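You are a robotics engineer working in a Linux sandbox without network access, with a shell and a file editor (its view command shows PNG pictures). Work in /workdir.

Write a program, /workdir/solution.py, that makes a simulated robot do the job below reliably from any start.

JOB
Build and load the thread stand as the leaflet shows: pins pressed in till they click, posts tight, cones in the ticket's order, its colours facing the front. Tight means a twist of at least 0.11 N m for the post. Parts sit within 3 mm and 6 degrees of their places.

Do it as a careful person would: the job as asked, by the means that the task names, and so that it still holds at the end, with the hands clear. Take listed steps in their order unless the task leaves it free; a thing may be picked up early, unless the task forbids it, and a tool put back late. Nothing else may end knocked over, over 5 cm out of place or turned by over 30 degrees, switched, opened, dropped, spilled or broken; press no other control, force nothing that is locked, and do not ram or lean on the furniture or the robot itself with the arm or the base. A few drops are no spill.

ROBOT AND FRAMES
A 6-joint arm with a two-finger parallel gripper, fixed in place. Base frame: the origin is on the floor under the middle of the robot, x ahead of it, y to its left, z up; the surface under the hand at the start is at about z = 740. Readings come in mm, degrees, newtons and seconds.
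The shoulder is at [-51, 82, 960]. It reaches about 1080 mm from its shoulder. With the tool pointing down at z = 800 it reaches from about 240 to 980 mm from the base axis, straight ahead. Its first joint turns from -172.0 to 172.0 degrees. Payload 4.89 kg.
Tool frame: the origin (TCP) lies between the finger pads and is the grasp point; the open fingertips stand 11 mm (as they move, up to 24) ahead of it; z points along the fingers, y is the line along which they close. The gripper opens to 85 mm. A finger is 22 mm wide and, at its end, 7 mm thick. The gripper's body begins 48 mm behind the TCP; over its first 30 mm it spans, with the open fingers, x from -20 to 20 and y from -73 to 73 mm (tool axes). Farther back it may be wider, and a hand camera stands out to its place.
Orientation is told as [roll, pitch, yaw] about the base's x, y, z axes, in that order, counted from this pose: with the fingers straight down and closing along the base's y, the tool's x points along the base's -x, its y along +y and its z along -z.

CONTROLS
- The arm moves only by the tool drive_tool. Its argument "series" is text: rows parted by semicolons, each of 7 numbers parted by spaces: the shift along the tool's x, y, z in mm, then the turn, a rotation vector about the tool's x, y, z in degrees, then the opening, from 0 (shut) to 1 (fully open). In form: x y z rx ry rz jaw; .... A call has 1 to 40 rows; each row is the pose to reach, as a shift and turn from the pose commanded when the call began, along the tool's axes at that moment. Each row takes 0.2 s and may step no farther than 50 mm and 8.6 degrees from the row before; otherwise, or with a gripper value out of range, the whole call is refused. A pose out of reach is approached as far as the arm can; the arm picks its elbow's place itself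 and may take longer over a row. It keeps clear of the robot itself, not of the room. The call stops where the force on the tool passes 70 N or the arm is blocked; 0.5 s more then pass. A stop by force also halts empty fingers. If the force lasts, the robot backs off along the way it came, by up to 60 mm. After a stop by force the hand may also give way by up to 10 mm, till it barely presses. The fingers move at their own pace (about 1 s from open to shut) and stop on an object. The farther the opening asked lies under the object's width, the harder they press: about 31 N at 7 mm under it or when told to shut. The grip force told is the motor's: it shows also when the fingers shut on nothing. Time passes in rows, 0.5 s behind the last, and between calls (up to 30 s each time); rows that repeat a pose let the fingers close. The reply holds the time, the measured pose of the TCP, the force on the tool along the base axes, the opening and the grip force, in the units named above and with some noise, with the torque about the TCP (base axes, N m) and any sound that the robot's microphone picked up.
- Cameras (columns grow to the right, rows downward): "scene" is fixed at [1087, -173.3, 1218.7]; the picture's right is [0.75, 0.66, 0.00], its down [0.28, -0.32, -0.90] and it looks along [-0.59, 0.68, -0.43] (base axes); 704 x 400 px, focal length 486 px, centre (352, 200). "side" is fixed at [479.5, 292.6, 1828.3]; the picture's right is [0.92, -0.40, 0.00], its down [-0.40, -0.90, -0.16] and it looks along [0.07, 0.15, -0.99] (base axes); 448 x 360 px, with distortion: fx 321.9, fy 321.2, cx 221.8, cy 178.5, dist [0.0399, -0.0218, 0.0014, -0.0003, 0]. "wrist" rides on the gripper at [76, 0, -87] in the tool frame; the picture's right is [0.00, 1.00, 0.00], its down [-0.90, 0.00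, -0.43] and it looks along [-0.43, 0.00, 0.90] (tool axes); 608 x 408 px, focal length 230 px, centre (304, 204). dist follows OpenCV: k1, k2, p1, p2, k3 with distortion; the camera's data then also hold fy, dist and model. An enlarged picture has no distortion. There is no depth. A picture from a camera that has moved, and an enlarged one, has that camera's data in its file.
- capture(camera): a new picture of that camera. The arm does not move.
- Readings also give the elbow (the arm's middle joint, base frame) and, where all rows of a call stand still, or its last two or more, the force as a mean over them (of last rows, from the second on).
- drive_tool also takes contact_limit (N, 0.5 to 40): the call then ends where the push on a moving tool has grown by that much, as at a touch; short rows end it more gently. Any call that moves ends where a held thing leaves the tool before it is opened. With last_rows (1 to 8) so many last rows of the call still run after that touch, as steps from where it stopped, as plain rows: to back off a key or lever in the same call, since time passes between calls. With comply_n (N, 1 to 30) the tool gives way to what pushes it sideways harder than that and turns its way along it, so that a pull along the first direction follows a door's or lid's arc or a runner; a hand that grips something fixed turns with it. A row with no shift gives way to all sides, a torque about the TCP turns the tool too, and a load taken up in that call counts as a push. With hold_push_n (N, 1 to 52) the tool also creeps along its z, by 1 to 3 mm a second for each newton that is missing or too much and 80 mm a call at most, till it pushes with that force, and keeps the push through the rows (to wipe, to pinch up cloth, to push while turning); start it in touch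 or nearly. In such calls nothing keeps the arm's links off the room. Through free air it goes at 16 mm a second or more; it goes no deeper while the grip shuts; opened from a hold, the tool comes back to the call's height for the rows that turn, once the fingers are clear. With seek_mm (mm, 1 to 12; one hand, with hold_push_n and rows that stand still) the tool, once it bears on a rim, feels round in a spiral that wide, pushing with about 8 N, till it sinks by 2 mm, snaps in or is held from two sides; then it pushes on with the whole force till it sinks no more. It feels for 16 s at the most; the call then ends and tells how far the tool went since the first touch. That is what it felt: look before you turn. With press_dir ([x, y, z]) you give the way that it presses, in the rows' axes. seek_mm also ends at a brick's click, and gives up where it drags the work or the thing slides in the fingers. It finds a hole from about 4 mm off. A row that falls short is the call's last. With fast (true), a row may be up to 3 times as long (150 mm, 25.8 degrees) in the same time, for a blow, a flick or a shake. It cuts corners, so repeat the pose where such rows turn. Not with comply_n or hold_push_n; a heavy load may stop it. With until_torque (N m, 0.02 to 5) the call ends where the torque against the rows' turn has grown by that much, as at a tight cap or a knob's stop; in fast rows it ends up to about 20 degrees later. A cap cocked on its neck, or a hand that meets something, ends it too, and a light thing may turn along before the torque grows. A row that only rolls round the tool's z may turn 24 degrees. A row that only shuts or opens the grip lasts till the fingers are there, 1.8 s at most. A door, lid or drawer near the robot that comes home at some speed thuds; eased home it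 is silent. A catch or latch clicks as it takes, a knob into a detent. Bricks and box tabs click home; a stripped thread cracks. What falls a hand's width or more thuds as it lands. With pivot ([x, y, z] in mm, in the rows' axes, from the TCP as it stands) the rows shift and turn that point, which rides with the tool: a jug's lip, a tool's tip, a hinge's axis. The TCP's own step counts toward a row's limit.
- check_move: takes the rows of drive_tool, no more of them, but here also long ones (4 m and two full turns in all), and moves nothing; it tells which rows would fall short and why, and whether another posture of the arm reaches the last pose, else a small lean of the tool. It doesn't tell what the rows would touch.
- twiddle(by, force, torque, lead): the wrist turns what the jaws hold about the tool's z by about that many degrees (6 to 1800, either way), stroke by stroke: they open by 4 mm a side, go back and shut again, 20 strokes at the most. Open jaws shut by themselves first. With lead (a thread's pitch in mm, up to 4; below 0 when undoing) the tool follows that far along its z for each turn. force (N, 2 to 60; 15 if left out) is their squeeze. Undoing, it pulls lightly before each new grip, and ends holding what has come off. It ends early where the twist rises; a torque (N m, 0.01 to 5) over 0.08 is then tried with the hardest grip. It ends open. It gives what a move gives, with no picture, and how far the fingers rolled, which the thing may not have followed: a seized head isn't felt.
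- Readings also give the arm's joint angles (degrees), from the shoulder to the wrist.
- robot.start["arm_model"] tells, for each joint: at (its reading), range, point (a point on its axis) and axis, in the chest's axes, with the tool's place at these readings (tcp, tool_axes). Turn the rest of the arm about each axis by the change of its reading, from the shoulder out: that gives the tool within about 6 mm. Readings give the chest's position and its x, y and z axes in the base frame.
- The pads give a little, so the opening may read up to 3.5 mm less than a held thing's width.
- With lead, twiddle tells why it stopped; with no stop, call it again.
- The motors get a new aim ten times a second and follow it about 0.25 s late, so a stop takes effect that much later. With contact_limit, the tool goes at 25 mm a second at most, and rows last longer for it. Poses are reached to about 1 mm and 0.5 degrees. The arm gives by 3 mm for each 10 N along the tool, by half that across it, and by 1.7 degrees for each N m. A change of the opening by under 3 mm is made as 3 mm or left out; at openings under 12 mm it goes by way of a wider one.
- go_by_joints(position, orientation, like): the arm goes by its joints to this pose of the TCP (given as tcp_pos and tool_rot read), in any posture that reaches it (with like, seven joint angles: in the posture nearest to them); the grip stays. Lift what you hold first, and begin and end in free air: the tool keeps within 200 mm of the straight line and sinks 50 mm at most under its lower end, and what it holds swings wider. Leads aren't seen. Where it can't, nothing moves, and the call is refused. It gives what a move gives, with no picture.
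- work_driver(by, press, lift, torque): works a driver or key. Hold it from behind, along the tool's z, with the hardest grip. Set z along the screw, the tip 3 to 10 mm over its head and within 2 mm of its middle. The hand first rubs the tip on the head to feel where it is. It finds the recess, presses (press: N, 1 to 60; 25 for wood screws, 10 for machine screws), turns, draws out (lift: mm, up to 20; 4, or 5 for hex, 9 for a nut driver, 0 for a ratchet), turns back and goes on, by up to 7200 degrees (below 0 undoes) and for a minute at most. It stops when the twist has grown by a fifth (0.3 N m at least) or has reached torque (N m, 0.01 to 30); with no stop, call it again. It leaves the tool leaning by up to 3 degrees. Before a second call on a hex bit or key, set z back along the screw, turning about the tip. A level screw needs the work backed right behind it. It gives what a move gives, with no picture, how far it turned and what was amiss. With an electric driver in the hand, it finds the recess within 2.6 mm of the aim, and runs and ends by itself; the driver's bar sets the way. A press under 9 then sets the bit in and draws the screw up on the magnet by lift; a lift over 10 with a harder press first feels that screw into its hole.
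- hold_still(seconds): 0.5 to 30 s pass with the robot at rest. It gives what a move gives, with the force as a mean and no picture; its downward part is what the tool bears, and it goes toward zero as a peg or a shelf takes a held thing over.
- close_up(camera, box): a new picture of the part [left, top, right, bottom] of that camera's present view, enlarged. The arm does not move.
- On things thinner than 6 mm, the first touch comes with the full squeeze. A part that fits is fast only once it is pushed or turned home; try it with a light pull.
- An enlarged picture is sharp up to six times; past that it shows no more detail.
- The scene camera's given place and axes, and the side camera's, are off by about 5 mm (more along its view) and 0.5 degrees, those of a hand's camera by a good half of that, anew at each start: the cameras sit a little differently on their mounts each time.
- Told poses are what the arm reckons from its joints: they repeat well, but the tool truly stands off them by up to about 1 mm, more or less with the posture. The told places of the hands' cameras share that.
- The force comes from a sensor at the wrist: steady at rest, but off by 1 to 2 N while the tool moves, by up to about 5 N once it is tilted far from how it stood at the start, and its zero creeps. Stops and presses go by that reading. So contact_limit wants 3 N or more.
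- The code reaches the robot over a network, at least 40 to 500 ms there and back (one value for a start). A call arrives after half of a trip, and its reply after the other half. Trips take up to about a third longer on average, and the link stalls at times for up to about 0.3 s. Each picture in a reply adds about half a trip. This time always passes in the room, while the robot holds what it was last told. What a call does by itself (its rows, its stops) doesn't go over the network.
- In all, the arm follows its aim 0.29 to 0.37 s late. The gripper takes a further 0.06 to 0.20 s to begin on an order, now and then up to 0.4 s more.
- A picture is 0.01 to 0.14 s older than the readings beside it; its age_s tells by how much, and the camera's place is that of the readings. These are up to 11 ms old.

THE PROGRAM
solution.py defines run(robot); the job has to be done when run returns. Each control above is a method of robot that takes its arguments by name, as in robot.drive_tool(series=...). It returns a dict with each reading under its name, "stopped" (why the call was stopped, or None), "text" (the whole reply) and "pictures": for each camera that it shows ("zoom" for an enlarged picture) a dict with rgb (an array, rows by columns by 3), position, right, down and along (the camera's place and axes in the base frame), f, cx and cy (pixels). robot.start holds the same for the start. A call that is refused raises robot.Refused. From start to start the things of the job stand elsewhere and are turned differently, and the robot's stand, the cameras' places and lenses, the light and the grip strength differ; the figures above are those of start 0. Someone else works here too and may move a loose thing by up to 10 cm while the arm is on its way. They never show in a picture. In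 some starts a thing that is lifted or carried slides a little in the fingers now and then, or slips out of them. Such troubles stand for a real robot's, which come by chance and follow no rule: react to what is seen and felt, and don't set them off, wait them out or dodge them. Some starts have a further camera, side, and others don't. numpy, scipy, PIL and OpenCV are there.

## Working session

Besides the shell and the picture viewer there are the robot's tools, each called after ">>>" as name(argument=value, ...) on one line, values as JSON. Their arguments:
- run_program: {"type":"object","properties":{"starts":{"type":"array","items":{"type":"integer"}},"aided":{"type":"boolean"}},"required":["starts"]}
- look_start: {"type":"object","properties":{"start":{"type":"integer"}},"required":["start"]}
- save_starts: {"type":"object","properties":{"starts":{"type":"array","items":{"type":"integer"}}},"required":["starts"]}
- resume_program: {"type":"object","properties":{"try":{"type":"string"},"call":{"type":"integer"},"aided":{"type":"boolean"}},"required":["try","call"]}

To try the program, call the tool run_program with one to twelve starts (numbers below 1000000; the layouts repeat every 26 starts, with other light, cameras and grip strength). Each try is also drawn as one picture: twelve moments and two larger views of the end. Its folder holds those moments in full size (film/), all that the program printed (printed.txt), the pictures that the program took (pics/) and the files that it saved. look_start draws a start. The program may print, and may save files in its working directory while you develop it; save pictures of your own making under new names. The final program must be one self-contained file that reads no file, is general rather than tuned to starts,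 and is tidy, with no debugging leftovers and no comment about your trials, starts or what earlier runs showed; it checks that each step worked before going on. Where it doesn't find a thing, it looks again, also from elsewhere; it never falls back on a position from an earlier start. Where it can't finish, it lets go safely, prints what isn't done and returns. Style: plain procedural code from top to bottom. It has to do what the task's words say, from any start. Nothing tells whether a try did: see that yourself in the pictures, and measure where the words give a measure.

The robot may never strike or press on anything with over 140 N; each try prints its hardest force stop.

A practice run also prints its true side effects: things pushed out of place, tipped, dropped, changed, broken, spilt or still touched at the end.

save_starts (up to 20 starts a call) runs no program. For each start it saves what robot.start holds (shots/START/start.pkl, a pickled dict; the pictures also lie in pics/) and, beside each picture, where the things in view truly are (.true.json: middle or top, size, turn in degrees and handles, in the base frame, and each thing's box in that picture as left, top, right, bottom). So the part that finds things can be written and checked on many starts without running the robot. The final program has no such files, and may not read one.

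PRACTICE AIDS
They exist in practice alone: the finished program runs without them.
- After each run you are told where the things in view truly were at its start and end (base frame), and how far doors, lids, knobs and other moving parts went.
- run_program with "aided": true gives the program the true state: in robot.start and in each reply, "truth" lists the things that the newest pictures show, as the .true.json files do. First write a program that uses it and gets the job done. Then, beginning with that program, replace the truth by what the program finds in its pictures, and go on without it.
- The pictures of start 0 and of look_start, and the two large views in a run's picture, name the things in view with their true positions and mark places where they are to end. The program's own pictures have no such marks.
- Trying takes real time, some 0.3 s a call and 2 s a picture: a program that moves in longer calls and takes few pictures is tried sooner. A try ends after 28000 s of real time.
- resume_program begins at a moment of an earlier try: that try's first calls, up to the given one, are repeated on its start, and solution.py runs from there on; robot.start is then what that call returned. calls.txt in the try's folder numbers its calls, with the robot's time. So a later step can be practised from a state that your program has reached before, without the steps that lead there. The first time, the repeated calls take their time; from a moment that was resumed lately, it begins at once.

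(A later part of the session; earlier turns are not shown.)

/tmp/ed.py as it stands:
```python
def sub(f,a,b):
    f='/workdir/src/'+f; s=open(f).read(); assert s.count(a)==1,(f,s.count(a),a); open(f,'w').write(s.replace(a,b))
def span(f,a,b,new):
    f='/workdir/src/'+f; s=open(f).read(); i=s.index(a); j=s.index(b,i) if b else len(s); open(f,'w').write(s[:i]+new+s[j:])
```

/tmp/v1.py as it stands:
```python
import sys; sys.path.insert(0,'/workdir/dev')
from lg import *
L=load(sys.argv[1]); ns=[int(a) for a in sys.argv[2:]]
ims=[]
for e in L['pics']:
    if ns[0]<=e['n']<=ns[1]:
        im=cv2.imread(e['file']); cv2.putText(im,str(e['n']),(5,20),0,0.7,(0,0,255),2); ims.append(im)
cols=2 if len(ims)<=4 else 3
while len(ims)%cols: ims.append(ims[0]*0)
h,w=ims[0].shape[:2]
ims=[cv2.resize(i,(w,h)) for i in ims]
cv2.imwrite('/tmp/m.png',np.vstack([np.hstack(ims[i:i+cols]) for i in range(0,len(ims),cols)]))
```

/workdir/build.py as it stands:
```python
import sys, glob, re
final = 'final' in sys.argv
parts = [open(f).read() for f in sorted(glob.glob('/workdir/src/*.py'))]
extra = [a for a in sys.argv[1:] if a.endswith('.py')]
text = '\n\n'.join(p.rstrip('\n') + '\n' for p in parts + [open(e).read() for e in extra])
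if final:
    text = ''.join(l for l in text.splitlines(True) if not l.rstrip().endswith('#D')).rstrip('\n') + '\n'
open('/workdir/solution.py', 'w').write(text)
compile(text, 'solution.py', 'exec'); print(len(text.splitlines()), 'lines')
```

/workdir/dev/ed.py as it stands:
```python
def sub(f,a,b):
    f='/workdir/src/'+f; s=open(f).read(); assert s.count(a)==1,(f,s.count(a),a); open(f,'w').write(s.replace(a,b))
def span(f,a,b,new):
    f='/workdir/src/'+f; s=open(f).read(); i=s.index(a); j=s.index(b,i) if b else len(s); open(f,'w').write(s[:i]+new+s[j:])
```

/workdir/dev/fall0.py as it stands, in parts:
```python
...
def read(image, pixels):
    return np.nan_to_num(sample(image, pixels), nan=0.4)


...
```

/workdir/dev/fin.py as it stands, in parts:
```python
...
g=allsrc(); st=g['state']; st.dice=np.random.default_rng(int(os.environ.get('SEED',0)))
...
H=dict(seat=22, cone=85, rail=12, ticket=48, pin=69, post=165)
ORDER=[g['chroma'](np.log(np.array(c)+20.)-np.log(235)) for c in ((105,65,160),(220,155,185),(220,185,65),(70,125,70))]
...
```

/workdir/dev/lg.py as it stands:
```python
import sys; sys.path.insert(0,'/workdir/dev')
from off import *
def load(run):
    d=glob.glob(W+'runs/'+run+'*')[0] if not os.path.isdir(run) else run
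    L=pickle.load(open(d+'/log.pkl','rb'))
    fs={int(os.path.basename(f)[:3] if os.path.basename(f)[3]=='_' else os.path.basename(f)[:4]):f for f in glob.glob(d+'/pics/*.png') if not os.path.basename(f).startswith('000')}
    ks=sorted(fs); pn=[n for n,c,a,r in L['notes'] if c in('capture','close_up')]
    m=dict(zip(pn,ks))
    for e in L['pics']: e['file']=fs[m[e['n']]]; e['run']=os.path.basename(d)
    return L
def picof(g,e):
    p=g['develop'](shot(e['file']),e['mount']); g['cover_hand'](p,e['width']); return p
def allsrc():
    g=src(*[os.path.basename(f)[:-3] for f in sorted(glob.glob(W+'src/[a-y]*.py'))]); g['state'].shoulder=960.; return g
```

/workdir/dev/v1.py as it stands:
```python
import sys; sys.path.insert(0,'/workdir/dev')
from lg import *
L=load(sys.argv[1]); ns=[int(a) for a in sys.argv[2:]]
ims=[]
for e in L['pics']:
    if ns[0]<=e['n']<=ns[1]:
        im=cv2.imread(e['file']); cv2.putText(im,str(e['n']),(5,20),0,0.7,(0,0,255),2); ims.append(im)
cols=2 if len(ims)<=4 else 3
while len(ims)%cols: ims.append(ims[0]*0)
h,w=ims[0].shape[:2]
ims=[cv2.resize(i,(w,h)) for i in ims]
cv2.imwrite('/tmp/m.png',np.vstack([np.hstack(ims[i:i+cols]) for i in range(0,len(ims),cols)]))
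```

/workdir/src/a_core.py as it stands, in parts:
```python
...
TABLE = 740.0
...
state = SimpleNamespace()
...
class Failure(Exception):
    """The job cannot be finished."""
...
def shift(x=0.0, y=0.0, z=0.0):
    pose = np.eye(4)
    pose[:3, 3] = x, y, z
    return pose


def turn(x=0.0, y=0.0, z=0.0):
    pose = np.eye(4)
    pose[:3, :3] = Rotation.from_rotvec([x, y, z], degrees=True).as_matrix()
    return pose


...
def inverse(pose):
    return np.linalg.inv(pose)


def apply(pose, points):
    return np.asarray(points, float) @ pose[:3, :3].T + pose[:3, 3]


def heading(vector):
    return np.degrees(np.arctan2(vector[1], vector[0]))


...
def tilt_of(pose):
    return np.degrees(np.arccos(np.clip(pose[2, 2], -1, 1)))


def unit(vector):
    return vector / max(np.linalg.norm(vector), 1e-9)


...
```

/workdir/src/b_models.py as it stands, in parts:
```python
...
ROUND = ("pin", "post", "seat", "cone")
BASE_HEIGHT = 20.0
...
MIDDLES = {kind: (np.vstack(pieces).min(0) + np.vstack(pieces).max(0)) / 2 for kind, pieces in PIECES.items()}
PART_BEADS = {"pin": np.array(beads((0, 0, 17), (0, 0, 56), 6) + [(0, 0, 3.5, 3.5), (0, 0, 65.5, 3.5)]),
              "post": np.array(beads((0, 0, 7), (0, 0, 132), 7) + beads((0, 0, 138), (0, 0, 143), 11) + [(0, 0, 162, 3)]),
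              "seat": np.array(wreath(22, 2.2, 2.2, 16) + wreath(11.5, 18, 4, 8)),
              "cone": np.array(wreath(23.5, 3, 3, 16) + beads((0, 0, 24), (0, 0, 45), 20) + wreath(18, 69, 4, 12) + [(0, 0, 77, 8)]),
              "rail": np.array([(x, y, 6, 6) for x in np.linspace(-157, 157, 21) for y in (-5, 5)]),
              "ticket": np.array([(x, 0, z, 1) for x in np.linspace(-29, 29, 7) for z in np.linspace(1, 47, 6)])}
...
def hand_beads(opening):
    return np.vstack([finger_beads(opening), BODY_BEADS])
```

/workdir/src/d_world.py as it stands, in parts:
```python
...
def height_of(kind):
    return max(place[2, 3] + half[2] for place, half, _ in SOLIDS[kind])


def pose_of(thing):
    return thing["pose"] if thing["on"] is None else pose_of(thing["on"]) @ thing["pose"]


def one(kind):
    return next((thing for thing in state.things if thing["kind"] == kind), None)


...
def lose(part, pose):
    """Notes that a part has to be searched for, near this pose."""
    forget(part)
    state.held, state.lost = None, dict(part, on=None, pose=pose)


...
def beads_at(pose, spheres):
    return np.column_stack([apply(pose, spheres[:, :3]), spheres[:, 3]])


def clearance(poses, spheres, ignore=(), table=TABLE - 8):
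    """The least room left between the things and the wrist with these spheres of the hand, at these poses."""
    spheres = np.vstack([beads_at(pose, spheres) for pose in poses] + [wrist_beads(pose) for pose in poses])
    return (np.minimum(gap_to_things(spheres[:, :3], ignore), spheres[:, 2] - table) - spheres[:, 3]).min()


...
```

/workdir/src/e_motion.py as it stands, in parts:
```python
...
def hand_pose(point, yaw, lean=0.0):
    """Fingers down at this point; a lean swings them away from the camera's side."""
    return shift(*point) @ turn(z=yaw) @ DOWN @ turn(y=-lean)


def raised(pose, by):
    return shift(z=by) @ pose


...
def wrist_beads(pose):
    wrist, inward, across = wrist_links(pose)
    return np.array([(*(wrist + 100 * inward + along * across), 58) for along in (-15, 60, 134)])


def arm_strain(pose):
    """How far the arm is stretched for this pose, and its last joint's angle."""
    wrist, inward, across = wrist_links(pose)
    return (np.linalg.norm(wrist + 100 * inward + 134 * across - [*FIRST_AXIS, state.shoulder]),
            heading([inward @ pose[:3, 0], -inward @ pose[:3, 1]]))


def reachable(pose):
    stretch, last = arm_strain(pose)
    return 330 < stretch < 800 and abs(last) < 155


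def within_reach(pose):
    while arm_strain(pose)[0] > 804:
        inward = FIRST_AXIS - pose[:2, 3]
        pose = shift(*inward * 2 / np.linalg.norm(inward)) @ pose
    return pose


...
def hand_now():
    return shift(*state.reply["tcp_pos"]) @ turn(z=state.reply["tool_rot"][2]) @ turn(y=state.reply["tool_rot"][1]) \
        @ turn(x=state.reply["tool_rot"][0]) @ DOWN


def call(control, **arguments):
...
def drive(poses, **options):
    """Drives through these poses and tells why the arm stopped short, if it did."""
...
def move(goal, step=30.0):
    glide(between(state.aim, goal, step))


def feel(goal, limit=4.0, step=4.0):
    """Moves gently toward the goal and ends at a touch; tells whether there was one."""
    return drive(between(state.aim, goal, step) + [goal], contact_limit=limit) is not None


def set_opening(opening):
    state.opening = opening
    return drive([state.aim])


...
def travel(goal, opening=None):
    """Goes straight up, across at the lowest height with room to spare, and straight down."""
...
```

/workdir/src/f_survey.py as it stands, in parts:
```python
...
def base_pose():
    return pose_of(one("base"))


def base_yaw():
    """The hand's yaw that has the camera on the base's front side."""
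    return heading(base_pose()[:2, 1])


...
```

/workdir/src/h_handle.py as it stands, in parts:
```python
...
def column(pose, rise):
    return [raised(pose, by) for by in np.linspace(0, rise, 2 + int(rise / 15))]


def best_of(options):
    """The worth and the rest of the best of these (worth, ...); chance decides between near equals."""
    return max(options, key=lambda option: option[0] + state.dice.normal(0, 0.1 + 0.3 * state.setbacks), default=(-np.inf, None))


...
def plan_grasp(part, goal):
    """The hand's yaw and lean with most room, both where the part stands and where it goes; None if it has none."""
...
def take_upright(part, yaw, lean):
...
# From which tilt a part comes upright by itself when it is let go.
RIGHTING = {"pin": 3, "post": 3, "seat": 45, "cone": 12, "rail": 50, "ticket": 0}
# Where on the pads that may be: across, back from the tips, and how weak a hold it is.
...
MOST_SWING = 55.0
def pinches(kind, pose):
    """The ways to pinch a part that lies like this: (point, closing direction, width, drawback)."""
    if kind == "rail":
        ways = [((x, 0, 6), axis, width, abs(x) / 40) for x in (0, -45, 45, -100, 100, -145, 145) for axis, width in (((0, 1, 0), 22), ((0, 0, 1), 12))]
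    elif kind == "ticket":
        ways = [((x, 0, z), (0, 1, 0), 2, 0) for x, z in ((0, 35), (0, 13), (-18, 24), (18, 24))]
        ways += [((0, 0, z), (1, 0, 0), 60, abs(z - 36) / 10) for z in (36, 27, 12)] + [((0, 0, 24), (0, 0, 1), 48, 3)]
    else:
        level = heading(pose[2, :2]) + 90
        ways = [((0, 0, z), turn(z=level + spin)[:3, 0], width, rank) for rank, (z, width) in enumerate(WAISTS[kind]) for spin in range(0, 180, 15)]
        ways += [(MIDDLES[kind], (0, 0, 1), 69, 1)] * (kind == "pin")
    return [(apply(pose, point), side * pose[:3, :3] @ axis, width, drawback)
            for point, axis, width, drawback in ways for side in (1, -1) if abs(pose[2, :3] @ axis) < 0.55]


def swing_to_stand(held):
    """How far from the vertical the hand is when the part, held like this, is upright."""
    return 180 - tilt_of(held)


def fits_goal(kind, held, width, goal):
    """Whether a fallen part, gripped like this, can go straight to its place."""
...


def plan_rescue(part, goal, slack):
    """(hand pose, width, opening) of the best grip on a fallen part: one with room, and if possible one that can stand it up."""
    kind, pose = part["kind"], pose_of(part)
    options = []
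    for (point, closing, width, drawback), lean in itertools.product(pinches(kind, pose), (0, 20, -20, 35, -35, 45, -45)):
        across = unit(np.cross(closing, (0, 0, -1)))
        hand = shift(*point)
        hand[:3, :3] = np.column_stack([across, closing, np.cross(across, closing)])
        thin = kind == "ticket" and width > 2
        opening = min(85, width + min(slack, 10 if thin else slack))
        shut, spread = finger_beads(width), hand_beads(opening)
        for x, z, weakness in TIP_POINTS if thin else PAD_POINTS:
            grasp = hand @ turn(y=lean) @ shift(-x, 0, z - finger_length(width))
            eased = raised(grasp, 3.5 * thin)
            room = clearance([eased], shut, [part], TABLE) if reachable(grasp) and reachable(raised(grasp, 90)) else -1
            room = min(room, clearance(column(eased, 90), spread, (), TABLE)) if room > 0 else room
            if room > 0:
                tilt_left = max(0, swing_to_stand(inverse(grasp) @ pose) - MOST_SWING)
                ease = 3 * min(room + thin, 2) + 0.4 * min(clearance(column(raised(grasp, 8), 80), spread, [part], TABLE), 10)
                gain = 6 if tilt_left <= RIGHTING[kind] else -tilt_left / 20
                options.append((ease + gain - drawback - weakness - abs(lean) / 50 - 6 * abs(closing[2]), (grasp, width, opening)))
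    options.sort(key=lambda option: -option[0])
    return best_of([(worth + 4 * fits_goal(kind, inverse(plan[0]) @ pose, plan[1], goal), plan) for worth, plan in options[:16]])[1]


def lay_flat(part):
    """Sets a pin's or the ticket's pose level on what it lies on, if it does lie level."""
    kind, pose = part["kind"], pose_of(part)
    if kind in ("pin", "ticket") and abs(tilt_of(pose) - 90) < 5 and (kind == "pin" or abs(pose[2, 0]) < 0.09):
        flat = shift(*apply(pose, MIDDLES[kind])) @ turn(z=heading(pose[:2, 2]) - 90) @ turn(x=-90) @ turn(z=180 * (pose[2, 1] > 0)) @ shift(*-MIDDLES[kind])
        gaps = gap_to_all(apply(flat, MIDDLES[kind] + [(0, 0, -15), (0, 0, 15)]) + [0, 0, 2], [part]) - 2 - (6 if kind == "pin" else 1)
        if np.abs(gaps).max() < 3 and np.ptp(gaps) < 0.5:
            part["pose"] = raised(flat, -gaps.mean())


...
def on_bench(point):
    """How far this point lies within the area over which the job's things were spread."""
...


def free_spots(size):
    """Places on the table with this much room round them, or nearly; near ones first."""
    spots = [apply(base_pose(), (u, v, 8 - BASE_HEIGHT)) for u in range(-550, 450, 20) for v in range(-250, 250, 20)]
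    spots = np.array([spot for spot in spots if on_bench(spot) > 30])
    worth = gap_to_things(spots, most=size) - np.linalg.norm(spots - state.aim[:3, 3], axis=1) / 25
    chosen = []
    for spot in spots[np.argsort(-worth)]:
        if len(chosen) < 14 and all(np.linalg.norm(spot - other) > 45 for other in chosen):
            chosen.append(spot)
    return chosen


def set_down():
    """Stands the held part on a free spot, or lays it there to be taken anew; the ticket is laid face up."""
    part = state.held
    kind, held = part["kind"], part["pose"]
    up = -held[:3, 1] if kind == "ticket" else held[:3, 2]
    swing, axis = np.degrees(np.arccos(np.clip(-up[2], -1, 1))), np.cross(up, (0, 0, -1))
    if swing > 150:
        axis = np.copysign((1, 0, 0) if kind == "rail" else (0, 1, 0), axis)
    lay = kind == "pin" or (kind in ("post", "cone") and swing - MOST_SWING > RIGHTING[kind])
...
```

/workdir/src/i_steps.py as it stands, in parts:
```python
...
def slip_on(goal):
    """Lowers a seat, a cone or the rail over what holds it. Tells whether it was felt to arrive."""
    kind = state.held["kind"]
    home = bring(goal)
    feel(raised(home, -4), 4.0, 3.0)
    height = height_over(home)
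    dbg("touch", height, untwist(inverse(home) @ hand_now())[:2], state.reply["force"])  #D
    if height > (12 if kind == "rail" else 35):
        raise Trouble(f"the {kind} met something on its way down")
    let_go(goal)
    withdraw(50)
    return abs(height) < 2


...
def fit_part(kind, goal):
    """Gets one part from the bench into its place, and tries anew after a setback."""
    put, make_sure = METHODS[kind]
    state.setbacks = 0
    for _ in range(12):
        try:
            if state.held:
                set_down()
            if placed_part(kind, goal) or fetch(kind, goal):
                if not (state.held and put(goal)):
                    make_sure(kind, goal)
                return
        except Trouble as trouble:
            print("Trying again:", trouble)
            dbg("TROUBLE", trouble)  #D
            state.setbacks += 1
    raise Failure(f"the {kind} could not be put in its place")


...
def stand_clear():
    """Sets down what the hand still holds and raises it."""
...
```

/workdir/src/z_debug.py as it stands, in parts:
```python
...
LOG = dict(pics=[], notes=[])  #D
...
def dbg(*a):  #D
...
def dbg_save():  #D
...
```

>>> run_program(starts=[62], aided=true)

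```text
start 62: the program ran to its end; ended at 3 s after 24 calls; force stops 0; side effects: none; picture: runs/024_start62/film.png
truly, at the start (base frame, mm): cone seat middle [196.0, 476.0, 751.0], turned 130.0 degrees; embroidery cone middle [613.0, 29.0, 783.0], turned -56.0 degrees; cone seat middle [278.0, 377.0, 751.0], turned 149.0 degrees; embroidery cone middle [795.0, 175.0, 783.0], turned -47.0 degrees; cone seat middle [271.0, 678.0, 751.0], turned -123.0 degrees; embroidery cone middle [684.0, 86.0, 783.0], turned -91.0 degrees; cone seat middle [443.0, 174.0, 751.0], turned -61.0 degrees; embroidery cone middle [790.0, 33.0, 783.0], turned -38.0 degrees; guide rail middle [756.0, 323.0, 746.0], turned 135.0 degrees; colour ticket middle [565.0, 203.0, 772.0], turned -44.0 degrees; spool pin middle [389.0, 632.0, 788.0], turned -45.0 degrees; spool pin middle [425.0, 596.0, 788.0], turned -45.0 degrees; spool pin middle [460.0, 561.0, 788.0], turned -45.0 degrees; spool pin middle [496.0, 526.0, 788.0], turned -45.0 degrees; post middle [442.0, 664.0, 826.0], turned -45.0 degrees; post middle [527.0, 579.0, 826.0], turned -45.0 degrees
truly, at the end (base frame, mm): cone seat middle [196.0, 476.0, 751.0], turned 130.0 degrees; embroidery cone middle [613.0, 29.0, 783.0], turned -56.0 degrees; cone seat middle [278.0, 377.0, 751.0], turned 149.0 degrees; embroidery cone middle [795.0, 175.0, 783.0], turned -47.0 degrees; cone seat middle [271.0, 678.0, 751.0], turned -123.0 degrees; embroidery cone middle [684.0, 86.0, 783.0], turned -91.0 degrees; cone seat middle [443.0, 174.0, 751.0], turned -61.0 degrees; embroidery cone middle [790.0, 33.0, 783.0], turned -38.0 degrees; guide rail middle [756.0, 323.0, 746.0], turned 135.0 degrees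; colour ticket middle [565.0, 203.0, 772.0], turned -44.0 degrees; spool pin middle [389.0, 632.0, 788.0], turned -45.0 degrees; spool pin middle [425.0, 596.0, 788.0], turned -45.0 degrees; spool pin middle [460.0, 561.0, 788.0], turned -45.0 degrees; spool pin middle [496.0, 526.0, 788.0], turned -45.0 degrees; post middle [442.0, 664.0, 826.0], turned -45.0 degrees; post middle [527.0, 579.0, 826.0], turned -45.0 degrees
(561, 279) 55 0 [292. -30.] 11 every row is in reach
(561, 279) 55 70 [210. -40.] 10 every row is in reach
(561, 279) 55 120 [154. -51.] 9 every row is in reach
(561, 279) 45 0 [300. -33.] 11 every row is in reach
(561, 279) 45 70 [225. -41.] 9 every row is in reach
(561, 279) 45 120 [173. -50.] 9 every row is in reach
(500, 220) 55 0 [202. -43.] 10 every row is in reach
(500, 220) 55 70 [111. -63.] 9 would fall short: row 8, 9 (row 8: the arm would meet the robot's body; short by 22.0 mm and 6.0 degrees; anot
(500, 220) 55 120 [ 58. -89.] 9 would fall short: row 7, 8, 9 (row 7: the arm would meet the robot's body; short by 14.0 mm and 4.0 degrees; a
(500, 220) 45 0 [212. -43.] 10 every row is in reach
(500, 220) 45 70 [136. -58.] 9 would fall short: row 9 (row 9: the arm would meet the robot's body; short by 19.0 mm and 5.0 degrees; no clea
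(500, 220) 45 120 [ 89. -76.] 9 would fall short: row 8, 9 (row 8: the arm would meet the robot's body; short by 18.0 mm and 4.0 degrees; anot
(597, 170) 55 0 [290. -47.] 9 every row is in reach
(597, 170) 55 70 [221. -62.] 9 every row is in reach
(597, 170) 55 120 [181. -77.] 9 every row is in reach
(597, 170) 45 0 [300. -49.] 9 every row is in reach
(597, 170) 45 70 [239. -61.] 8 every row is in reach
(597, 170) 45 120 [202. -72.] 8 every row is in reach
(450, 330) 55 0 [224. -22.] 13 every row is in reach
(450, 330) 55 70 [131. -31.] 12 would fall short: row 10, 11, 12 (row 10: the arm would meet the robot's body; short by 16.0 mm and 3.0 degree
(450, 330) 55 120 [ 61. -45.] 12 would fall short: row 9, 10, 11, 12 (row 9: the arm would meet the robot's body; short by 23.0 mm and 5.0 degr
(450, 330) 45 0 [230. -23.] 13 every row is in reach
(450, 330) 45 70 [144. -31.] 12 would fall short: row 12 (row 12: the arm would meet the robot's body; short by 14.0 mm and 3.0 degrees; no cl
(450, 330) 45 120 [ 78. -41.] 12 would fall short: row 10, 11, 12 (row 10: the arm would meet the robot's body; short by 21.0 mm and 4.0 degree
```

```bash
cd /workdir && python3 - <<'E'
import pickle
L=pickle.load(open('runs/023_start61/log.pkl','rb'))
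for n,c,a,r in L['notes']:
    s=r.get('stopped') or ''
    if ('70' in s or 'force' in s) and 'contact' not in s and 'touch' not in s: print(n,c,a,s[:150],r['tcp_pos'],r['force'])
E
sed -n 1,3p runs/023_start61/calls.txt | cut -c1-150; sed -n 342p runs/023_start61/calls.txt | cut -c1-100; grep -h -E 'pushed|pressed' runs/02[23]_*/dbg.txt | cut -c1-110 | awk '{k=$2" "$3" "($0 ~ /snap/); c[k]++} END{for (k in c) print k, c[k]}' | sort | head -20
```

```text
68 drive_tool {'contact_limit': 8.0} stopped in row 19: the force on the tool changed by as much as was asked; the commanded pose now lies on the row's line, as far along as the tool got [695.4, 280.3, 799.7] [0.2, -0.1, -0.5]
88 drive_tool {'contact_limit': 8.0} stopped in row 18: the force on the tool changed by as much as was asked; the commanded pose now lies on the row's line, as far along as the tool got [651.9, 324.9, 801.6] [-0.5, -0.3, -2.9]
108 drive_tool {'contact_limit': 8.0} stopped in row 19: the force on the tool changed by as much as was asked; the commanded pose now lies on the row's line, as far along as the tool got [608.4, 369.0, 800.3] [-0.2, -0.1, -0.3]
128 drive_tool {'contact_limit': 8.0} stopped in row 17: the force on the tool changed by as much as was asked; the commanded pose now lies on the row's line, as far along as the tool got [564.7, 412.4, 804.3] [0.8, -0.2, 2.3]
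146 drive_tool {'contact_limit': 4.0} stopped in row 29: the force on the tool changed by as much as was asked; the commanded pose now lies on the row's line, as far along as the tool got [734.9, 242.3, 910.5] [-0.2, -0.6, 0.9]
156 drive_tool {'contact_limit': 4.0} stopped in row 16: the force on the tool changed by as much as was asked; the commanded pose now lies on the row's line, as far along as the tool got [734.6, 242.1, 949.2] [0.2, -1.5, 1.1]
171 drive_tool {'contact_limit': 4.0} stopped in row 30: the force on the tool changed by as much as was asked; the commanded pose now lies on the row's line, as far along as the tool got [525.7, 451.9, 909.0] [-0.2, -0.6, 1.1]
181 drive_tool {'contact_limit': 4.0} stopped in row 15: the force on the tool changed by as much as was asked; the commanded pose now lies on the row's line, as far along as the tool got [525.5, 451.2, 949.2] [0.1, -0.4, 1.1]
197 drive_tool {'contact_limit': 4.0} stopped in row 24: the force on the tool changed by as much as was asked; the commanded pose now lies on the row's line, as far along as the tool got [564.0, 412.7, 789.8] [0.1, -0.1, 0.8]
214 drive_tool {'contact_limit': 4.0} stopped in row 24: the force on the tool changed by as much as was asked; the commanded pose now lies on the row's line, as far along as the tool got [608.9, 368.7, 789.5] [0.6, -0.9, 1.3]
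231 drive_tool {'contact_limit': 4.0} stopped in row 24: the force on the tool changed by as much as was asked; the commanded pose now lies on the row's line, as far along as the tool got [652.8, 325.4, 789.3] [0.6, -0.5, 0.9]
248 drive_tool {'contact_limit': 4.0} stopped in row 24: the force on the tool changed by as much as was asked; the commanded pose now lies on the row's line, as far along as the tool got [695.9, 281.0, 789.3] [0.8, -0.3, 0.9]
271 drive_tool {'contact_limit': 4.0} stopped in row 24: the force on the tool changed by as much as was asked; the commanded pose now lies on the row's line, as far along as the tool got [564.5, 413.0, 829.4] [0.4, -0.7, 0.9]
288 drive_tool {'contact_limit': 4.0} stopped in row 23: the force on the tool changed by as much as was asked; the commanded pose now lies on the row's line, as far along as the tool got [608.8, 368.8, 828.7] [0.8, -0.4, 0.8]
305 drive_tool {'contact_limit': 4.0} stopped in row 22: the force on the tool changed by as much as was asked; the commanded pose now lies on the row's line, as far along as the tool got [651.4, 324.4, 831.8] [0.7, -0.6, 0.3]
310 drive_tool {'contact_limit': 4.0} stopped in row 33: the force on the tool changed by as much as was asked; the commanded pose now lies on the row's line, as far along as the tool got [651.9, 324.1, 874.2] [0.3, -0.6, 0.7]
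326 drive_tool {'contact_limit': 4.0} stopped in row 24: the force on the tool changed by as much as was asked; the commanded pose now lies on the row's line, as far along as the tool got [695.0, 280.2, 829.1] [1.6, -0.7, 1.5]
400 drive_tool {'contact_limit': 4.0} stopped in row 19: the force on the tool changed by as much as was asked; the commanded pose now lies on the row's line, as far along as the tool got [587.7, 118.9, 775.9] [-37.2, -21.8, 45.7]
401 drive_tool {} stopped in row 1: the force on the tool passed its limit at 70 N (the readings are from after the stop); the commanded pose is now the measured one [587.8, 120.0, 776.6] [-1.6, 2.7, 2.8]
432 drive_tool {'contact_limit': 4.0} stopped in row 17: the force on the tool changed by as much as was asked; the commanded pose now lies on the row's line, as far along as the tool got [358.2, 449.2, 901.4] [1.9, -1.1, -3.6]
468 drive_tool {'contact_limit': 4.0} stopped in row 13: the force on the tool changed by as much as was asked; the commanded pose now lies on the row's line, as far along as the tool got [629.9, 346.2, 936.2] [1.0, -1.2, 0.6]
517 drive_tool {'contact_limit': 4.0} stopped in row 17: the force on the tool changed by as much as was asked; the commanded pose now lies on the row's line, as far along as the tool got [663.5, 108.6, 761.2] [0.8, 0.4, 1.3]
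609 drive_tool {'contact_limit': 3.5} stopped in row 19: the force on the tool changed by as much as was asked; the commanded pose now lies on the row's line, as far along as the tool got [580.8, 297.7, 790.5] [1.1, 0.3, -1.8]
614 drive_tool {'contact_limit': 4.0} stopped in row 4: the force on the tool changed by as much as was asked; the commanded pose now lies on the row's line, as far along as the tool got [583.9, 300.1, 787.1] [0.6, 0.0, -1.9]
1 2.2 s drive_tool
2 5.5 s drive_tool
3 5.7 s capture
342 962.6 s drive_tool
pressed -0.11 1 2
pressed -0.41 1 1
pressed 0.09 1 1
pushed 15 0 4
pushed 15 1 1
pushed 2 0 4
pushed 26 1 39
```

```bash
cd /workdir && cat > /tmp/t4.py <<'E'
import sys,time; sys.path.insert(0,'/workdir/dev')
from fin import *
globals().update({k:v for k,v in g.items() if not k.startswith('_') and k not in('sys','load')})
L=load('023_start61'); e=[e for e in L['pics'] if e['n']<400][-1]; st.things=[dict(kind=k,on=None,pose=P) for k,P,o in e['things']]
for n,c,a,r in L['notes'][396:402]:
    st.reply=r; H=hand_now(); print(n,r['tcp_pos'],r['tool_rot'],r['force'],r['torque'],r['grip_width'],r.get('joint angles'),r['elbow'])
    if n==400:
        S=beads_at(H,hand_beads(22)); i=np.argmin(S[:,2]-S[:,3]); print('low',S[i].round(),hand_beads(22)[i].round(),'wrist',wrist_beads(H).round().tolist(),arm_strain(H), 'z',H[:3,2].round(2))
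        print([(t['kind'],t['pose'][:2,3].round().tolist()) for t in st.things if t['kind'] in('stand','base')])
E
python3 /tmp/t4.py; ls runs/023_start61/film | head -20
```

```text
397 [729.0, 389.5, 975.8] [0.0, 20.1, -53.7] [0.4, -0.3, -0.5] [0.01, 0.04, 0.03] 21.9 [14.4, 42.8, 0.0, 55.3, 90.3, 71.4, 66.8] [338.0, 78.0, 1272.1]
398 [588.3, 118.5, 976.0] [69.8, 0.0, -20.1] [1.2, 1.2, -4.5] [0.36, -0.06, 0.28] 21.9 [-28.8, 10.0, 0.0, 125.7, 113.2, 21.9, -24.1] [128.1, -30.0, 1377.9]
399 [587.3, 118.6, 825.7] [69.8, 0.1, -20.0] [1.2, 1.4, -3.9] [0.27, -0.04, 0.27] 21.9 [-28.8, 32.0, 0.0, 129.9, 139.2, 22.0, -24.2] [261.0, -102.8, 1320.1]
400 [587.7, 118.9, 775.9] [69.8, 0.7, -20.2] [-37.2, -21.8, 45.7] [-4.13, 2.08, -2.09] 21.9 [-28.8, 40.5, 0.0, 128.9, 146.6, 22.0, -23.6] [305.0, -127.1, 1283.1]
low [561.  37. 744.   6.] [ -4. -60. -70.   6.] wrist [[437.0, -37.0, 898.0, 58.0], [400.0, -103.0, 898.0, 58.0], [365.0, -168.0, 898.0, 58.0]] (np.float64(353.3428636279032), np.float64(-23.54421227112308)) z [ 0.32  0.88 -0.35]
[('base', [630.0, 347.0]), ('stand', [576.0, 234.0])]
401 [587.8, 120.0, 776.6] [69.4, 0.7, -20.3] [-1.6, 2.7, 2.8] [-0.12, 0.11, 0.0] 31.3 [-28.6, 40.3, 0.0, 129.1, 147.8, 22.3, -22.4] [305.0, -125.7, 1284.0]
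402 [576.1, 88.2, 787.8] [69.4, 0.7, -20.4] [1.9, 1.8, -3.6] [0.32, -0.03, 0.33] 44.0 [-33.0, 36.1, 0.0, 129.3, 134.7, 24.2, -32.2] [274.1, -130.1, 1304.0]
00_0s.png
01_41s.png
02_81s.png
03_130s.png
04_189s.png
05_264s.png
06_544s.png
07_776s.png
08_1009s.png
09_1187s.png
10_1394s.png
11_1561s.png
```

```bash
cd /workdir && cat > /tmp/e.py <<'E'
import sys; sys.path.insert(0,'/workdir/dev')
from ed import *
f='h_handle.py'
sub('e_motion.py','return 330 < stretch < 800 and abs(last) < 155','return 260 < stretch < 800 and abs(last) < 155 and lowest(wrist_beads(pose)) > TABLE + 15')
sub('d_world.py','def clearance(','''def lowest(spheres):
    return (spheres[:, 2] - spheres[:, 3]).min()


def clearance(''')
sub('i_steps.py','(12 if kind == "rail" else 35)','(14 if kind == "rail" else 35)')
sub(f,'for z in (36, 27, 12)] + [((0, 0, 24), (0, 0, 1), 48, 3)]','for z in (36, 27, 12)] + [((x, 0, 24), (0, 0, 1), 48, 3) for x in (0, -18, 18)]')
sub(f,'"rail": 50, "ticket": 0}','"rail": 0, "ticket": 0}')
sub(f,'''def plan_rescue(''','''def can_roll(held):
    """Whether the rail is held wrong side up, but square and by an end, so that it can be rolled over on the holder."""
    return held[2, 2] > -0.3 and abs(held[2, 0]) < 0.2 and abs(inverse(held)[0, 3]) > 120


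def plan_rescue(''')
span(f,'                tilt_left = max(0','\n\ndef lay_flat','''                held = inverse(grasp) @ pose
                tilt_left = max(0, swing_to_stand(held) - MOST_SWING)
                ease = 3 * min(room + thin, 2) + 0.4 * min(clearance(column(raised(grasp, 8), 80), spread, [part], TABLE), 10)
                gain = 6 if tilt_left <= RIGHTING[kind] else 6 * can_roll(held) if kind == "rail" else -tilt_left / 20
                worth = ease + gain - drawback - weakness - abs(lean) / 50 - (25 if thin else 6) * abs(closing[2])
                options.append((worth + state.dice.normal(0, 0.3 * state.setbacks), (grasp, width, opening)))
    options.sort(key=lambda option: -option[0])
    return best_of([(worth + 4 * fits_goal(kind, inverse(plan[0]) @ pose, plan[1], goal), plan) for worth, plan in options[:16]])[1]
''')
sub(f,'(u, v, 8 - BASE_HEIGHT)','(u, v, -BASE_HEIGHT)')
span(f,'def set_down():',None,'''def plan_rest(up, spots, opening, most_swing):
    """The hand's pose that rests the held part on one of these spots, with this side as near to the top as may be."""
    kind, held = state.held["kind"], state.held["pose"]
    swing, axes = np.degrees(np.arccos(np.clip(-up[2], -1, 1))), [unit(np.cross(up, (0, 0, -1)))]
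    if swing > 150:
        axes = [side * np.eye(3)[int(kind != "rail")] for side in (1, -1)]
    lay = kind == "pin" or (kind in ("post", "cone") and swing - MOST_SWING > RIGHTING[kind])
    swing = np.clip(swing - 90 * lay, -most_swing, most_swing)
    body, hand = beads_at(held, PART_BEADS[kind]), hand_beads(opening)
    options = []
    for spot, axis, yaw in itertools.product(spots, axes, range(0, 360, 20 if len(spots) > 1 else 5)):
        pose = hand_pose((0, 0, 0), yaw) @ turn(*swing * axis)
        height = max(spot[2] - lowest(beads_at(pose, body)), TABLE + 2 - lowest(beads_at(pose, hand)))
        pose = shift(*(spot - apply(pose @ held, MIDDLES[kind]))[:2], height) @ pose
        retakes = [hand_pose(spot + [0, 0, 43], heading(-side * (pose @ held)[:2, 2]), side * 45) for side in (1, -1)] if lay else [pose]
        retakes = list(filter(reachable, retakes))
        if retakes and all(map(reachable, column(pose, 110))):
            room = clearance(column(pose, 60) + retakes[:1] + [pose @ shift(z=-35)], hand, table=0)
            inside = min(0, *(on_bench(bead) for bead in apply(pose, body[[0, -1], :3]))) * (len(spots) > 1)
            if room > 2:
                options.append((min(room, 25) + min(clearance([pose], body, table=0), 45) + inside + spot[2] - lowest(beads_at(pose, body)), pose))
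    dbg("rest", kind, lay, swing, len(options), best_of(options)[0])  #D
    return best_of(options)[1]


def set_down():
    """Stands the held part on a free spot, or lays it there to be taken anew; the ticket is laid face up."""
    part, pose = state.held, None
    kind, held = part["kind"], part["pose"]
    opening = min(85, state.reply["grip_width"] + (22 if kind in ROUND else 12))
    up = -held[:3, 1] if kind == "ticket" else held[:3, 2]
    if kind == "rail":
        pose = plan_rest(up, [apply(pose_of(one("holder")), (0, 0, height_of("holder")))], opening, 72) if can_roll(held) else None
        up = min((side * face for face in held[:3, 1:3].T for side in (1, -1)), key=lambda face: face[2])
    if pose is None:
        pose = plan_rest(up, free_spots(90.0), opening, 70 if kind == "ticket" else MOST_SWING)
    if pose is None:
        raise Failure(f"there is no room to set the {kind} down")
    dbg("set down", kind, tilt_of(pose @ held), apply(inverse(base_pose()), pose[:3, 3]))  #D
    travel(raised(pose, 45))
    feel(raised(pose, -min(10, lowest(beads_at(pose, hand_beads(opening))) - TABLE - 2)), 4.0, 2.0)
    dbg("touch", hand_now()[2, 3] - pose[2, 3])  #D
    lose(part, hand_now() @ held)
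    set_opening(opening)
    move(within_reach(state.aim @ shift(z=-35)), 15.0)
''')
sub('i_steps.py','''        try:
            if state.held:
                set_down()
            if placed''','''        dbg_state(kind, goal)  #D
        try:
            if state.held:
                set_down()
            if placed''')
s=open('/workdir/src/z_debug.py').read()
open('/workdir/src/z_debug.py','w').write(s+'''def dbg_state(kind, goal):  #D
    LOG.setdefault('states', {})[LOG['n']] = pickle.dumps((kind, goal, {k: v for k, v in vars(state).items() if k not in ('robot', 'reply')}))  #D
''')
E
python3 /tmp/e.py
cat > dev/x/resume.py <<'E'
def run(robot):
    name, n = open('/workdir/dev/resume.txt').read().split()
    kind, goal, saved = pickle.loads(pickle.load(open(f'/workdir/runs/{name}/log.pkl', 'rb'))['states'][int(n)])
    vars(state).update(saved); state.robot, state.reply = robot, robot.start; LOG['n'] = int(n)
    if 'wrist' not in robot.start.get('pictures', {}): robot.start['pictures'] = call('capture', camera='wrist')['pictures']
    try:
        fit_part(kind, goal); print('Done.')
    except (Trouble, Failure) as t:
        print('Not done', t)
    finally:
        dbg_save()
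    stand_clear()
E
cat > dev/x/flip.py <<'E'
# practice harness: do only the posts, then turn the rail over and leave it; then rail and ticket
_fit = fit_part
def fit_part(kind, goal):
    if kind == 'pin' and False: return
    if kind == 'rail':
        part = one('rail'); take_upright(part, *plan_grasp(part, base_pose() @ goal))
        spot = free_spots(90.0)[0]
        for yaw in (0, 180):
            pose = hand_pose(spot + [0, 0, 110], base_yaw() + 90 + yaw) @ turn(x=85)
            if reachable(pose): break
        travel(pose); lose(state.held, hand_now() @ state.held['pose'])
        state.opening = 85.; drive([state.aim] * 3); drive([raised(state.aim @ shift(z=-45), 0), raised(state.aim @ shift(z=-90), 20)])
        dbg('=====', kind)
    _fit(kind, goal)
E
cat > /tmp/t5.py <<'E'
import sys,time; sys.path.insert(0,'/workdir/dev')
from fin import *
globals().update({k:v for k,v in g.items() if not k.startswith('_') and k not in('sys','load')})
g['dbg']=print
for d in sorted(glob.glob(W+'runs/019_*')+glob.glob(W+'runs/023_*')):
    L=pickle.load(open(d+'/log.pkl','rb')); e=L['pics'][-1]; st.things=[dict(kind=k,on=None,pose=P) for k,P,o in e['things'] if k!='rail']; st.setbacks=0
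    st.bench=cv2.convexHull(np.array([t['pose'][:2,3] for t in st.things],np.float32)); out=[]
    g['dbg']=lambda *a: out.append((a[4],round(float(a[5]))if a[4] else 0))
    for roll,w in ((180,22),(90,12),(-90,12)):
      for x in (145,-145):
        P=turn(x=roll)@shift(z=-6); held=inverse(hand_pose((x,0,0),0)@shift(z=-16))@P
        st.held=dict(kind='rail',pose=held); assert can_roll(held)
        plan_rest(held[:3,2],[apply(pose_of(one('holder')),(0,0,26))],w+12,72)
    print(d[-11:],out)
E
python3 /tmp/t5.py
```

```text
019_start38 [(24, 25), (21, 25), (9, 25), (14, 25), (15, 25), (7, 25)]
019_start39 [(7, 25), (13, 25), (2, 25), (8, 25), (5, 25), (5, 25)]
019_start40 [(32, 25), (32, 25), (15, 25), (20, 25), (17, 25), (12, 25)]
019_start41 [(5, 25), (12, 25), (0, 0), (8, 25), (5, 25), (4, 25)]
019_start52 [(4, 25), (10, 25), (0, 0), (7, 25), (4, 25), (3, 25)]
019_start53 [(25, 25), (28, 25), (12, 25), (16, 25), (13, 25), (12, 25)]
019_start54 [(5, 25), (8, 25), (0, 0), (8, 25), (5, 25), (0, 0)]
019_start55 [(12, 25), (16, 25), (5, 25), (10, 25), (7, 25), (6, 25)]
023_start57 [(18, 25), (17, 25), (7, 25), (12, 25), (11, 25), (5, 25)]
023_start59 [(26, 25), (27, 25), (11, 25), (16, 25), (15, 25), (11, 25)]
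023_start60 [(5, 25), (10, 25), (1, 25), (7, 25), (4, 25), (3, 25)]
023_start61 [(25, 25), (24, 25), (11, 25), (14, 25), (14, 25), (10, 25)]
023_start62 [(12, 25), (15, 25), (3, 25), (12, 25), (9, 25), (3, 25)]
023_start63 [(6, 25), (10, 25), (0, 0), (8, 25), (6, 25), (2, 23)]
```

```bash
cd /workdir && cat > dev/mkstate.py <<'E'
"python3 dev/mkstate.py RUN n KIND : adds a state (part lost at call n) to an old log"
import sys; sys.path.insert(0,'/workdir/dev')
from fin import *
run,n,kind=sys.argv[1],int(sys.argv[2]),sys.argv[3]
L=load(run); e=[e for e in L['pics'] if e['n']>n][0]; inv=g['inverse']
things=[dict(kind=k,on=o,pose=P,colour=None) for k,P,o in e['things']]
for t in things:
    if t['on']: t['on']=next(x for x in things if x['kind']==t['on']); t['pose']=inv(t['on']['pose'])@t['pose']
p0=picof(g,L['pics'][2]); g['plan_view'](p0,740)
first=[e for e in L['pics'] if len(e['things'])>=18][0]
st.reply=L['notes'][n-1][3]; H=g['hand_now']()
S=dict(things=things,sounds=[],aim=H,opening=0.,mount=e['mount'],shoulder=960.,held=None,lost=dict(kind=kind,on=None,pose=H,colour=None),dice=np.random.default_rng(0),setbacks=0,table=p0['table'],order=ORDER,
  bench=cv2.convexHull(np.array([P[:2,3] for k,P,o in first['things']],np.float32)))
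goal={'rail':g['shift'](z=149),'ticket':g['shift'](y=-46)}[kind]
f=glob.glob(W+'runs/'+run+'*')[0]+'/log.pkl'; L=pickle.load(open(f,'rb')); L.setdefault('states',{})[n]=pickle.dumps((kind,goal,S)); pickle.dump(L,open(f,'wb'))
E
python3 dev/mkstate.py 023_start61 342 rail; python3 dev/mkstate.py 023_start62 609 ticket; python3 dev/mkstate.py 023_start59 458 ticket; echo "023_start61 342" > dev/resume.txt; python3 build.py dev/x/resume.py
cat > dev/sh.sh <<'E'
#!/bin/bash
# short view of a debug log: dev/sh.sh RUN [from-pattern] [lines]
awk "/${2:-.}/{f=1} f" /workdir/runs/$1*/dbg.txt | grep -v -E '\] (base|grasp|locate|place|hole)|^\[[0-9]+\] ticket [0-9-]|drive_tool stopped.*as far' | awk '/found/{l=$1" "$2" "$4" "$5" "$6; next} {if (l!="" && $0 ~ /rescue|upright|shove|FAIL/) print l; l=""; print}' | sed 's/stopped in row/row/; s/pose is now the measured one/!/' | cut -c1-150 | head -${3:-60}
E
chmod +x dev/sh.sh
```

```text
1930 lines
```

>>> resume_program(try="023_start61", call=342, aided=true)

```text
start 61: the program ran to its end; ended at 1189 s after 104 calls; force stops 0; side effects: none; picture: runs/025_start61/film.png
truly, at the start (base frame, mm): cone seat middle [213.0, 622.0, 751.0], turned -162.0 degrees; embroidery cone middle [690.0, 48.0, 783.0], turned -35.0 degrees; cone seat middle [512.0, 694.0, 751.0], turned 55.0 degrees; embroidery cone middle [895.0, 247.0, 783.0], turned -16.0 degrees; cone seat middle [466.0, 337.0, 751.0], turned 91.0 degrees; embroidery cone middle [586.0, 103.0, 783.0], turned -55.0 degrees; cone seat middle [471.0, 232.0, 751.0], turned 144.0 degrees; embroidery cone middle [833.0, 117.0, 783.0], turned -33.0 degrees; guide rail middle [762.0, 422.0, 746.0], turned -51.0 degrees; colour ticket middle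 [575.0, 234.0, 772.0], turned -23.0 degrees; spool pin middle [349.0, 585.0, 788.0], turned -33.0 degrees; spool pin middle [391.0, 558.0, 788.0], turned -33.0 degrees; spool pin middle [433.0, 531.0, 788.0], turned -33.0 degrees; spool pin middle [475.0, 504.0, 788.0], turned -33.0 degrees; post middle [394.0, 628.0, 826.0], turned -33.0 degrees; post middle [495.0, 563.0, 826.0], turned -33.0 degrees
truly, at the end (base frame, mm): cone seat middle [652.0, 325.0, 771.0], turned -162.0 degrees; embroidery cone middle [564.0, 413.0, 808.0], turned -111.0 degrees; cone seat middle [694.0, 281.0, 771.0], turned 40.0 degrees; embroidery cone middle [608.0, 369.0, 808.0], turned -76.0 degrees; cone seat middle [608.0, 368.0, 771.0], turned 91.0 degrees; embroidery cone middle [651.0, 324.0, 808.0], turned -11.0 degrees; cone seat middle [564.0, 412.0, 771.0], turned -170.0 degrees; embroidery cone middle [695.0, 280.0, 808.0], turned 12.0 degrees; guide rail middle [630.0, 347.0, 916.0], turned -45.0 degrees; colour ticket middle [575.0, 234.0, 772.0], turned -23.0 degrees; spool pin middle [607.0, 368.0, 783.0], turned -76.0 degrees; spool pin middle [695.0, 281.0, 783.0], turned 44.0 degrees; spool pin middle [651.0, 324.0, 783.0], turned 30.0 degrees; spool pin middle [564.0, 412.0, 783.0], turned 0.0 degrees; post middle [734.0, 241.0, 843.0], turned -28.0 degrees; post middle [525.0, 451.0, 843.0], turned -27.0 degrees
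Done.
```

```bash
cd /workdir && dev/sh.sh 025_start61; echo "023_start62 609" > dev/resume.txt
```

```text
[365] found 1.09e[1.0, 0.6, 0.2]t180/180
[365] rescue rail 179.94 [0.0, 752.18] swing 0.01 179.94 22 [-145.01, 0.0, 15.4]
[369] width 21.9 37.8 [0.9, -0.2, 0.5]
[370] rest rail False 72.0 24 25.27
[370] set down rail 107.89 [-308.25, -130.49, 23.54]
[374] touch 0.26
[398] found 0.80e[-3.1, -4.6, 0.5]t90/90
[398] rescue rail 90.03 [-1.0, 777.46] swing 0.03 90.0 12 [145.0, 6.0, 12.12]
[402] width 12.1 37.5 [1.5, -0.2, 0.4]
[403] rest rail False 72.0 10 25.01
[403] set down rail 17.83 [-337.01, 157.2, 23.44]
[406] touch -0.54
[430] found 0.81e[8.2, 15.5, 0.7]t0/0
[430] upright 0.33 766.11 e[3.7, 7.1, 0.1]t0/0
[436] width 21.9 38.1 [1.0, -0.6, 0.9]
[442] touch 1.75 [-0.17, -0.29] [-0.3, -0.5, 1.5]
```

>>> resume_program(try="023_start62", call=609, aided=true)

```text
start 62: the program ran to its end; ended at 2248 s after 309 calls; force stops 0; side effects: none; picture: runs/026_start62/film.png
truly, at the start (base frame, mm): cone seat middle [196.0, 476.0, 751.0], turned 130.0 degrees; embroidery cone middle [613.0, 29.0, 783.0], turned -56.0 degrees; cone seat middle [278.0, 377.0, 751.0], turned 149.0 degrees; embroidery cone middle [795.0, 175.0, 783.0], turned -47.0 degrees; cone seat middle [271.0, 678.0, 751.0], turned -123.0 degrees; embroidery cone middle [684.0, 86.0, 783.0], turned -91.0 degrees; cone seat middle [443.0, 174.0, 751.0], turned -61.0 degrees; embroidery cone middle [790.0, 33.0, 783.0], turned -38.0 degrees; guide rail middle [756.0, 323.0, 746.0], turned 135.0 degrees; colour ticket middle [565.0, 203.0, 772.0], turned -44.0 degrees; spool pin middle [389.0, 632.0, 788.0], turned -45.0 degrees; spool pin middle [425.0, 596.0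, 788.0], turned -45.0 degrees; spool pin middle [460.0, 561.0, 788.0], turned -45.0 degrees; spool pin middle [496.0, 526.0, 788.0], turned -45.0 degrees; post middle [442.0, 664.0, 826.0], turned -45.0 degrees; post middle [527.0, 579.0, 826.0], turned -45.0 degrees
truly, at the end (base frame, mm): cone seat middle [615.0, 289.0, 771.0], turned 145.0 degrees; embroidery cone middle [529.0, 377.0, 808.0], turned -118.0 degrees; cone seat middle [572.0, 333.0, 771.0], turned 148.0 degrees; embroidery cone middle [572.0, 334.0, 808.0], turned -93.0 degrees; cone seat middle [660.0, 246.0, 771.0], turned -93.0 degrees; embroidery cone middle [615.0, 290.0, 808.0], turned -51.0 degrees; cone seat middle [528.0, 377.0, 771.0], turned -88.0 degrees; embroidery cone middle [660.0, 246.0, 808.0], turned 22.0 degrees; guide rail middle [593.0, 312.0, 916.0], turned -45.0 degrees; colour ticket middle [544.0, 245.0, 752.0], turned -43.0 degrees; spool pin middle [528.0, 377.0, 783.0], turned -75.0 degrees; spool pin middle [572.0, 334.0, 783.0], turned -120.0 degrees; spool pin middle [615.0, 290.0, 783.0], turned 30.0 degrees; spool pin middle [660.0, 246.0, 783.0], turned 28.0 degrees; post middle [488.0, 416.0, 843.0], turned -40.0 degrees; post middle [699.0, 208.0, 843.0], turned 148.0 degrees
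Trying again: the fingers did not close on the ticket
Trying again: the fingers did not close on the ticket
Trying again: the fingers met something on the way to the ticket
Trying again: the fingers met something on the way to the ticket
Trying again: the fingers did not close on the ticket
Trying again: the fingers met something on the way to the ticket
Trying again: the fingers met something on the way to the ticket
Trying again: the fingers met something on the way to the ticket
Trying again: the fingers met something on the way to the ticket
Trying again: the fingers met something on the way to the ticket
Trying again: the fingers met something on the way to the ticket
Trying again: the fingers did not close on the ticket
Not done the ticket could not be put in its place
```

```bash
cd /workdir && sed -n '/\[430\]/,$p' runs/025_start61/dbg.txt | cut -c1-140 | head -8; dev/sh.sh 026_start62 . 24; python3 dev/v1.py 026_start62 625 632
```

```text
[430] found rail 0.81e[8.2, 15.5, 0.7]t0/0 0.59e[-35.2, -64.5, 0.1]t0/0 0.53e[4.0, 11.2, 3.3]t97/0
[430] upright 0.33 766.11 e[3.7, 7.1, 0.1]t0/0
[430] grasp rail 11.09 (np.float64(61.43895952751895), 0)
[433] locate rail 0.73 [-2.27, -4.68] e[0.2, 0.3, 0.7]t0/0
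[436] width 21.9 38.1 [1.0, -0.6, 0.9]
[437] place rail 10.5 -90.0
[441] base 0.6 0.57 [-1.13, 0.12, -0.06]
[442]     drive_tool stopped in row 12..as far along as the tool got [] [630.3, 346.0, 936.5] [-0.3, -0.5, 1.5] 21.9
[632] found 1.05e[-0.1, 0.3, 0.8]t92/89
[632] rescue ticket 88.09 [0.93, 751.97] swing 40.35 52.95 60 [-19.23, -0.0, 38.99]
[636]     drive_tool row 1:..! [] [515.3, 246.9, 773.5] [-0.6, -0.1, 0.4] 48.2
[636] width 48.2 1.0 [-0.6, -0.1, 0.4]
[638] TROUBLE the fingers did not close on the ticket
[641] rescue ticket 88.09 [0.93, 751.97] swing 40.35 52.95 60 [-19.23, -0.0, 38.99]
[645] width 44.3 1.8 [-2.8, -1.0, 3.6]
[647] TROUBLE the fingers did not close on the ticket
[669] found 1.05e[-0.1, -0.0, 0.3]t91/89
[669] rescue ticket 89.38 [0.93, 752.02] swing 40.63 54.33 60 [-19.75, -0.0, 38.29]
[673] TROUBLE the fingers met something on the way to the ticket
[695] found 1.04e[0.1, 0.1, 0.5]t89/89
[695] rescue ticket 89.23 [0.92, 752.16] swing 40.78 54.17 60 [-19.69, 0.0, 38.38]
[699] TROUBLE the fingers met something on the way to the ticket
[721] found 1.03e[0.2, -0.1, 0.5]t89/89
[721] rescue ticket 89.4 [0.93, 752.25] swing 40.41 54.35 60 [-19.75, 0.0, 38.28]
[725]     drive_tool row 1:..! [] [522.6, 242.5, 776.0] [-0.2, -0.1, 1.1] 47.5
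[725] width 47.5 0.0 [-0.2, -0.1, 1.1]
[727] TROUBLE the fingers did not close on the ticket
[749] found 1.05e[-0.9, 0.2, 0.3]t90/90
[749] rescue ticket 89.98 [0.93, 752.32] swing 40.6 54.98 60 [-12.61, -0.0, 32.8]
[753] TROUBLE the fingers met something on the way to the ticket
[775] found 1.05e[-0.6, 0.2, 0.1]t89/90
[775] rescue ticket 89.03 [0.93, 751.73] swing 40.46 53.95 60 [-19.61, 0.0, 38.49]
```

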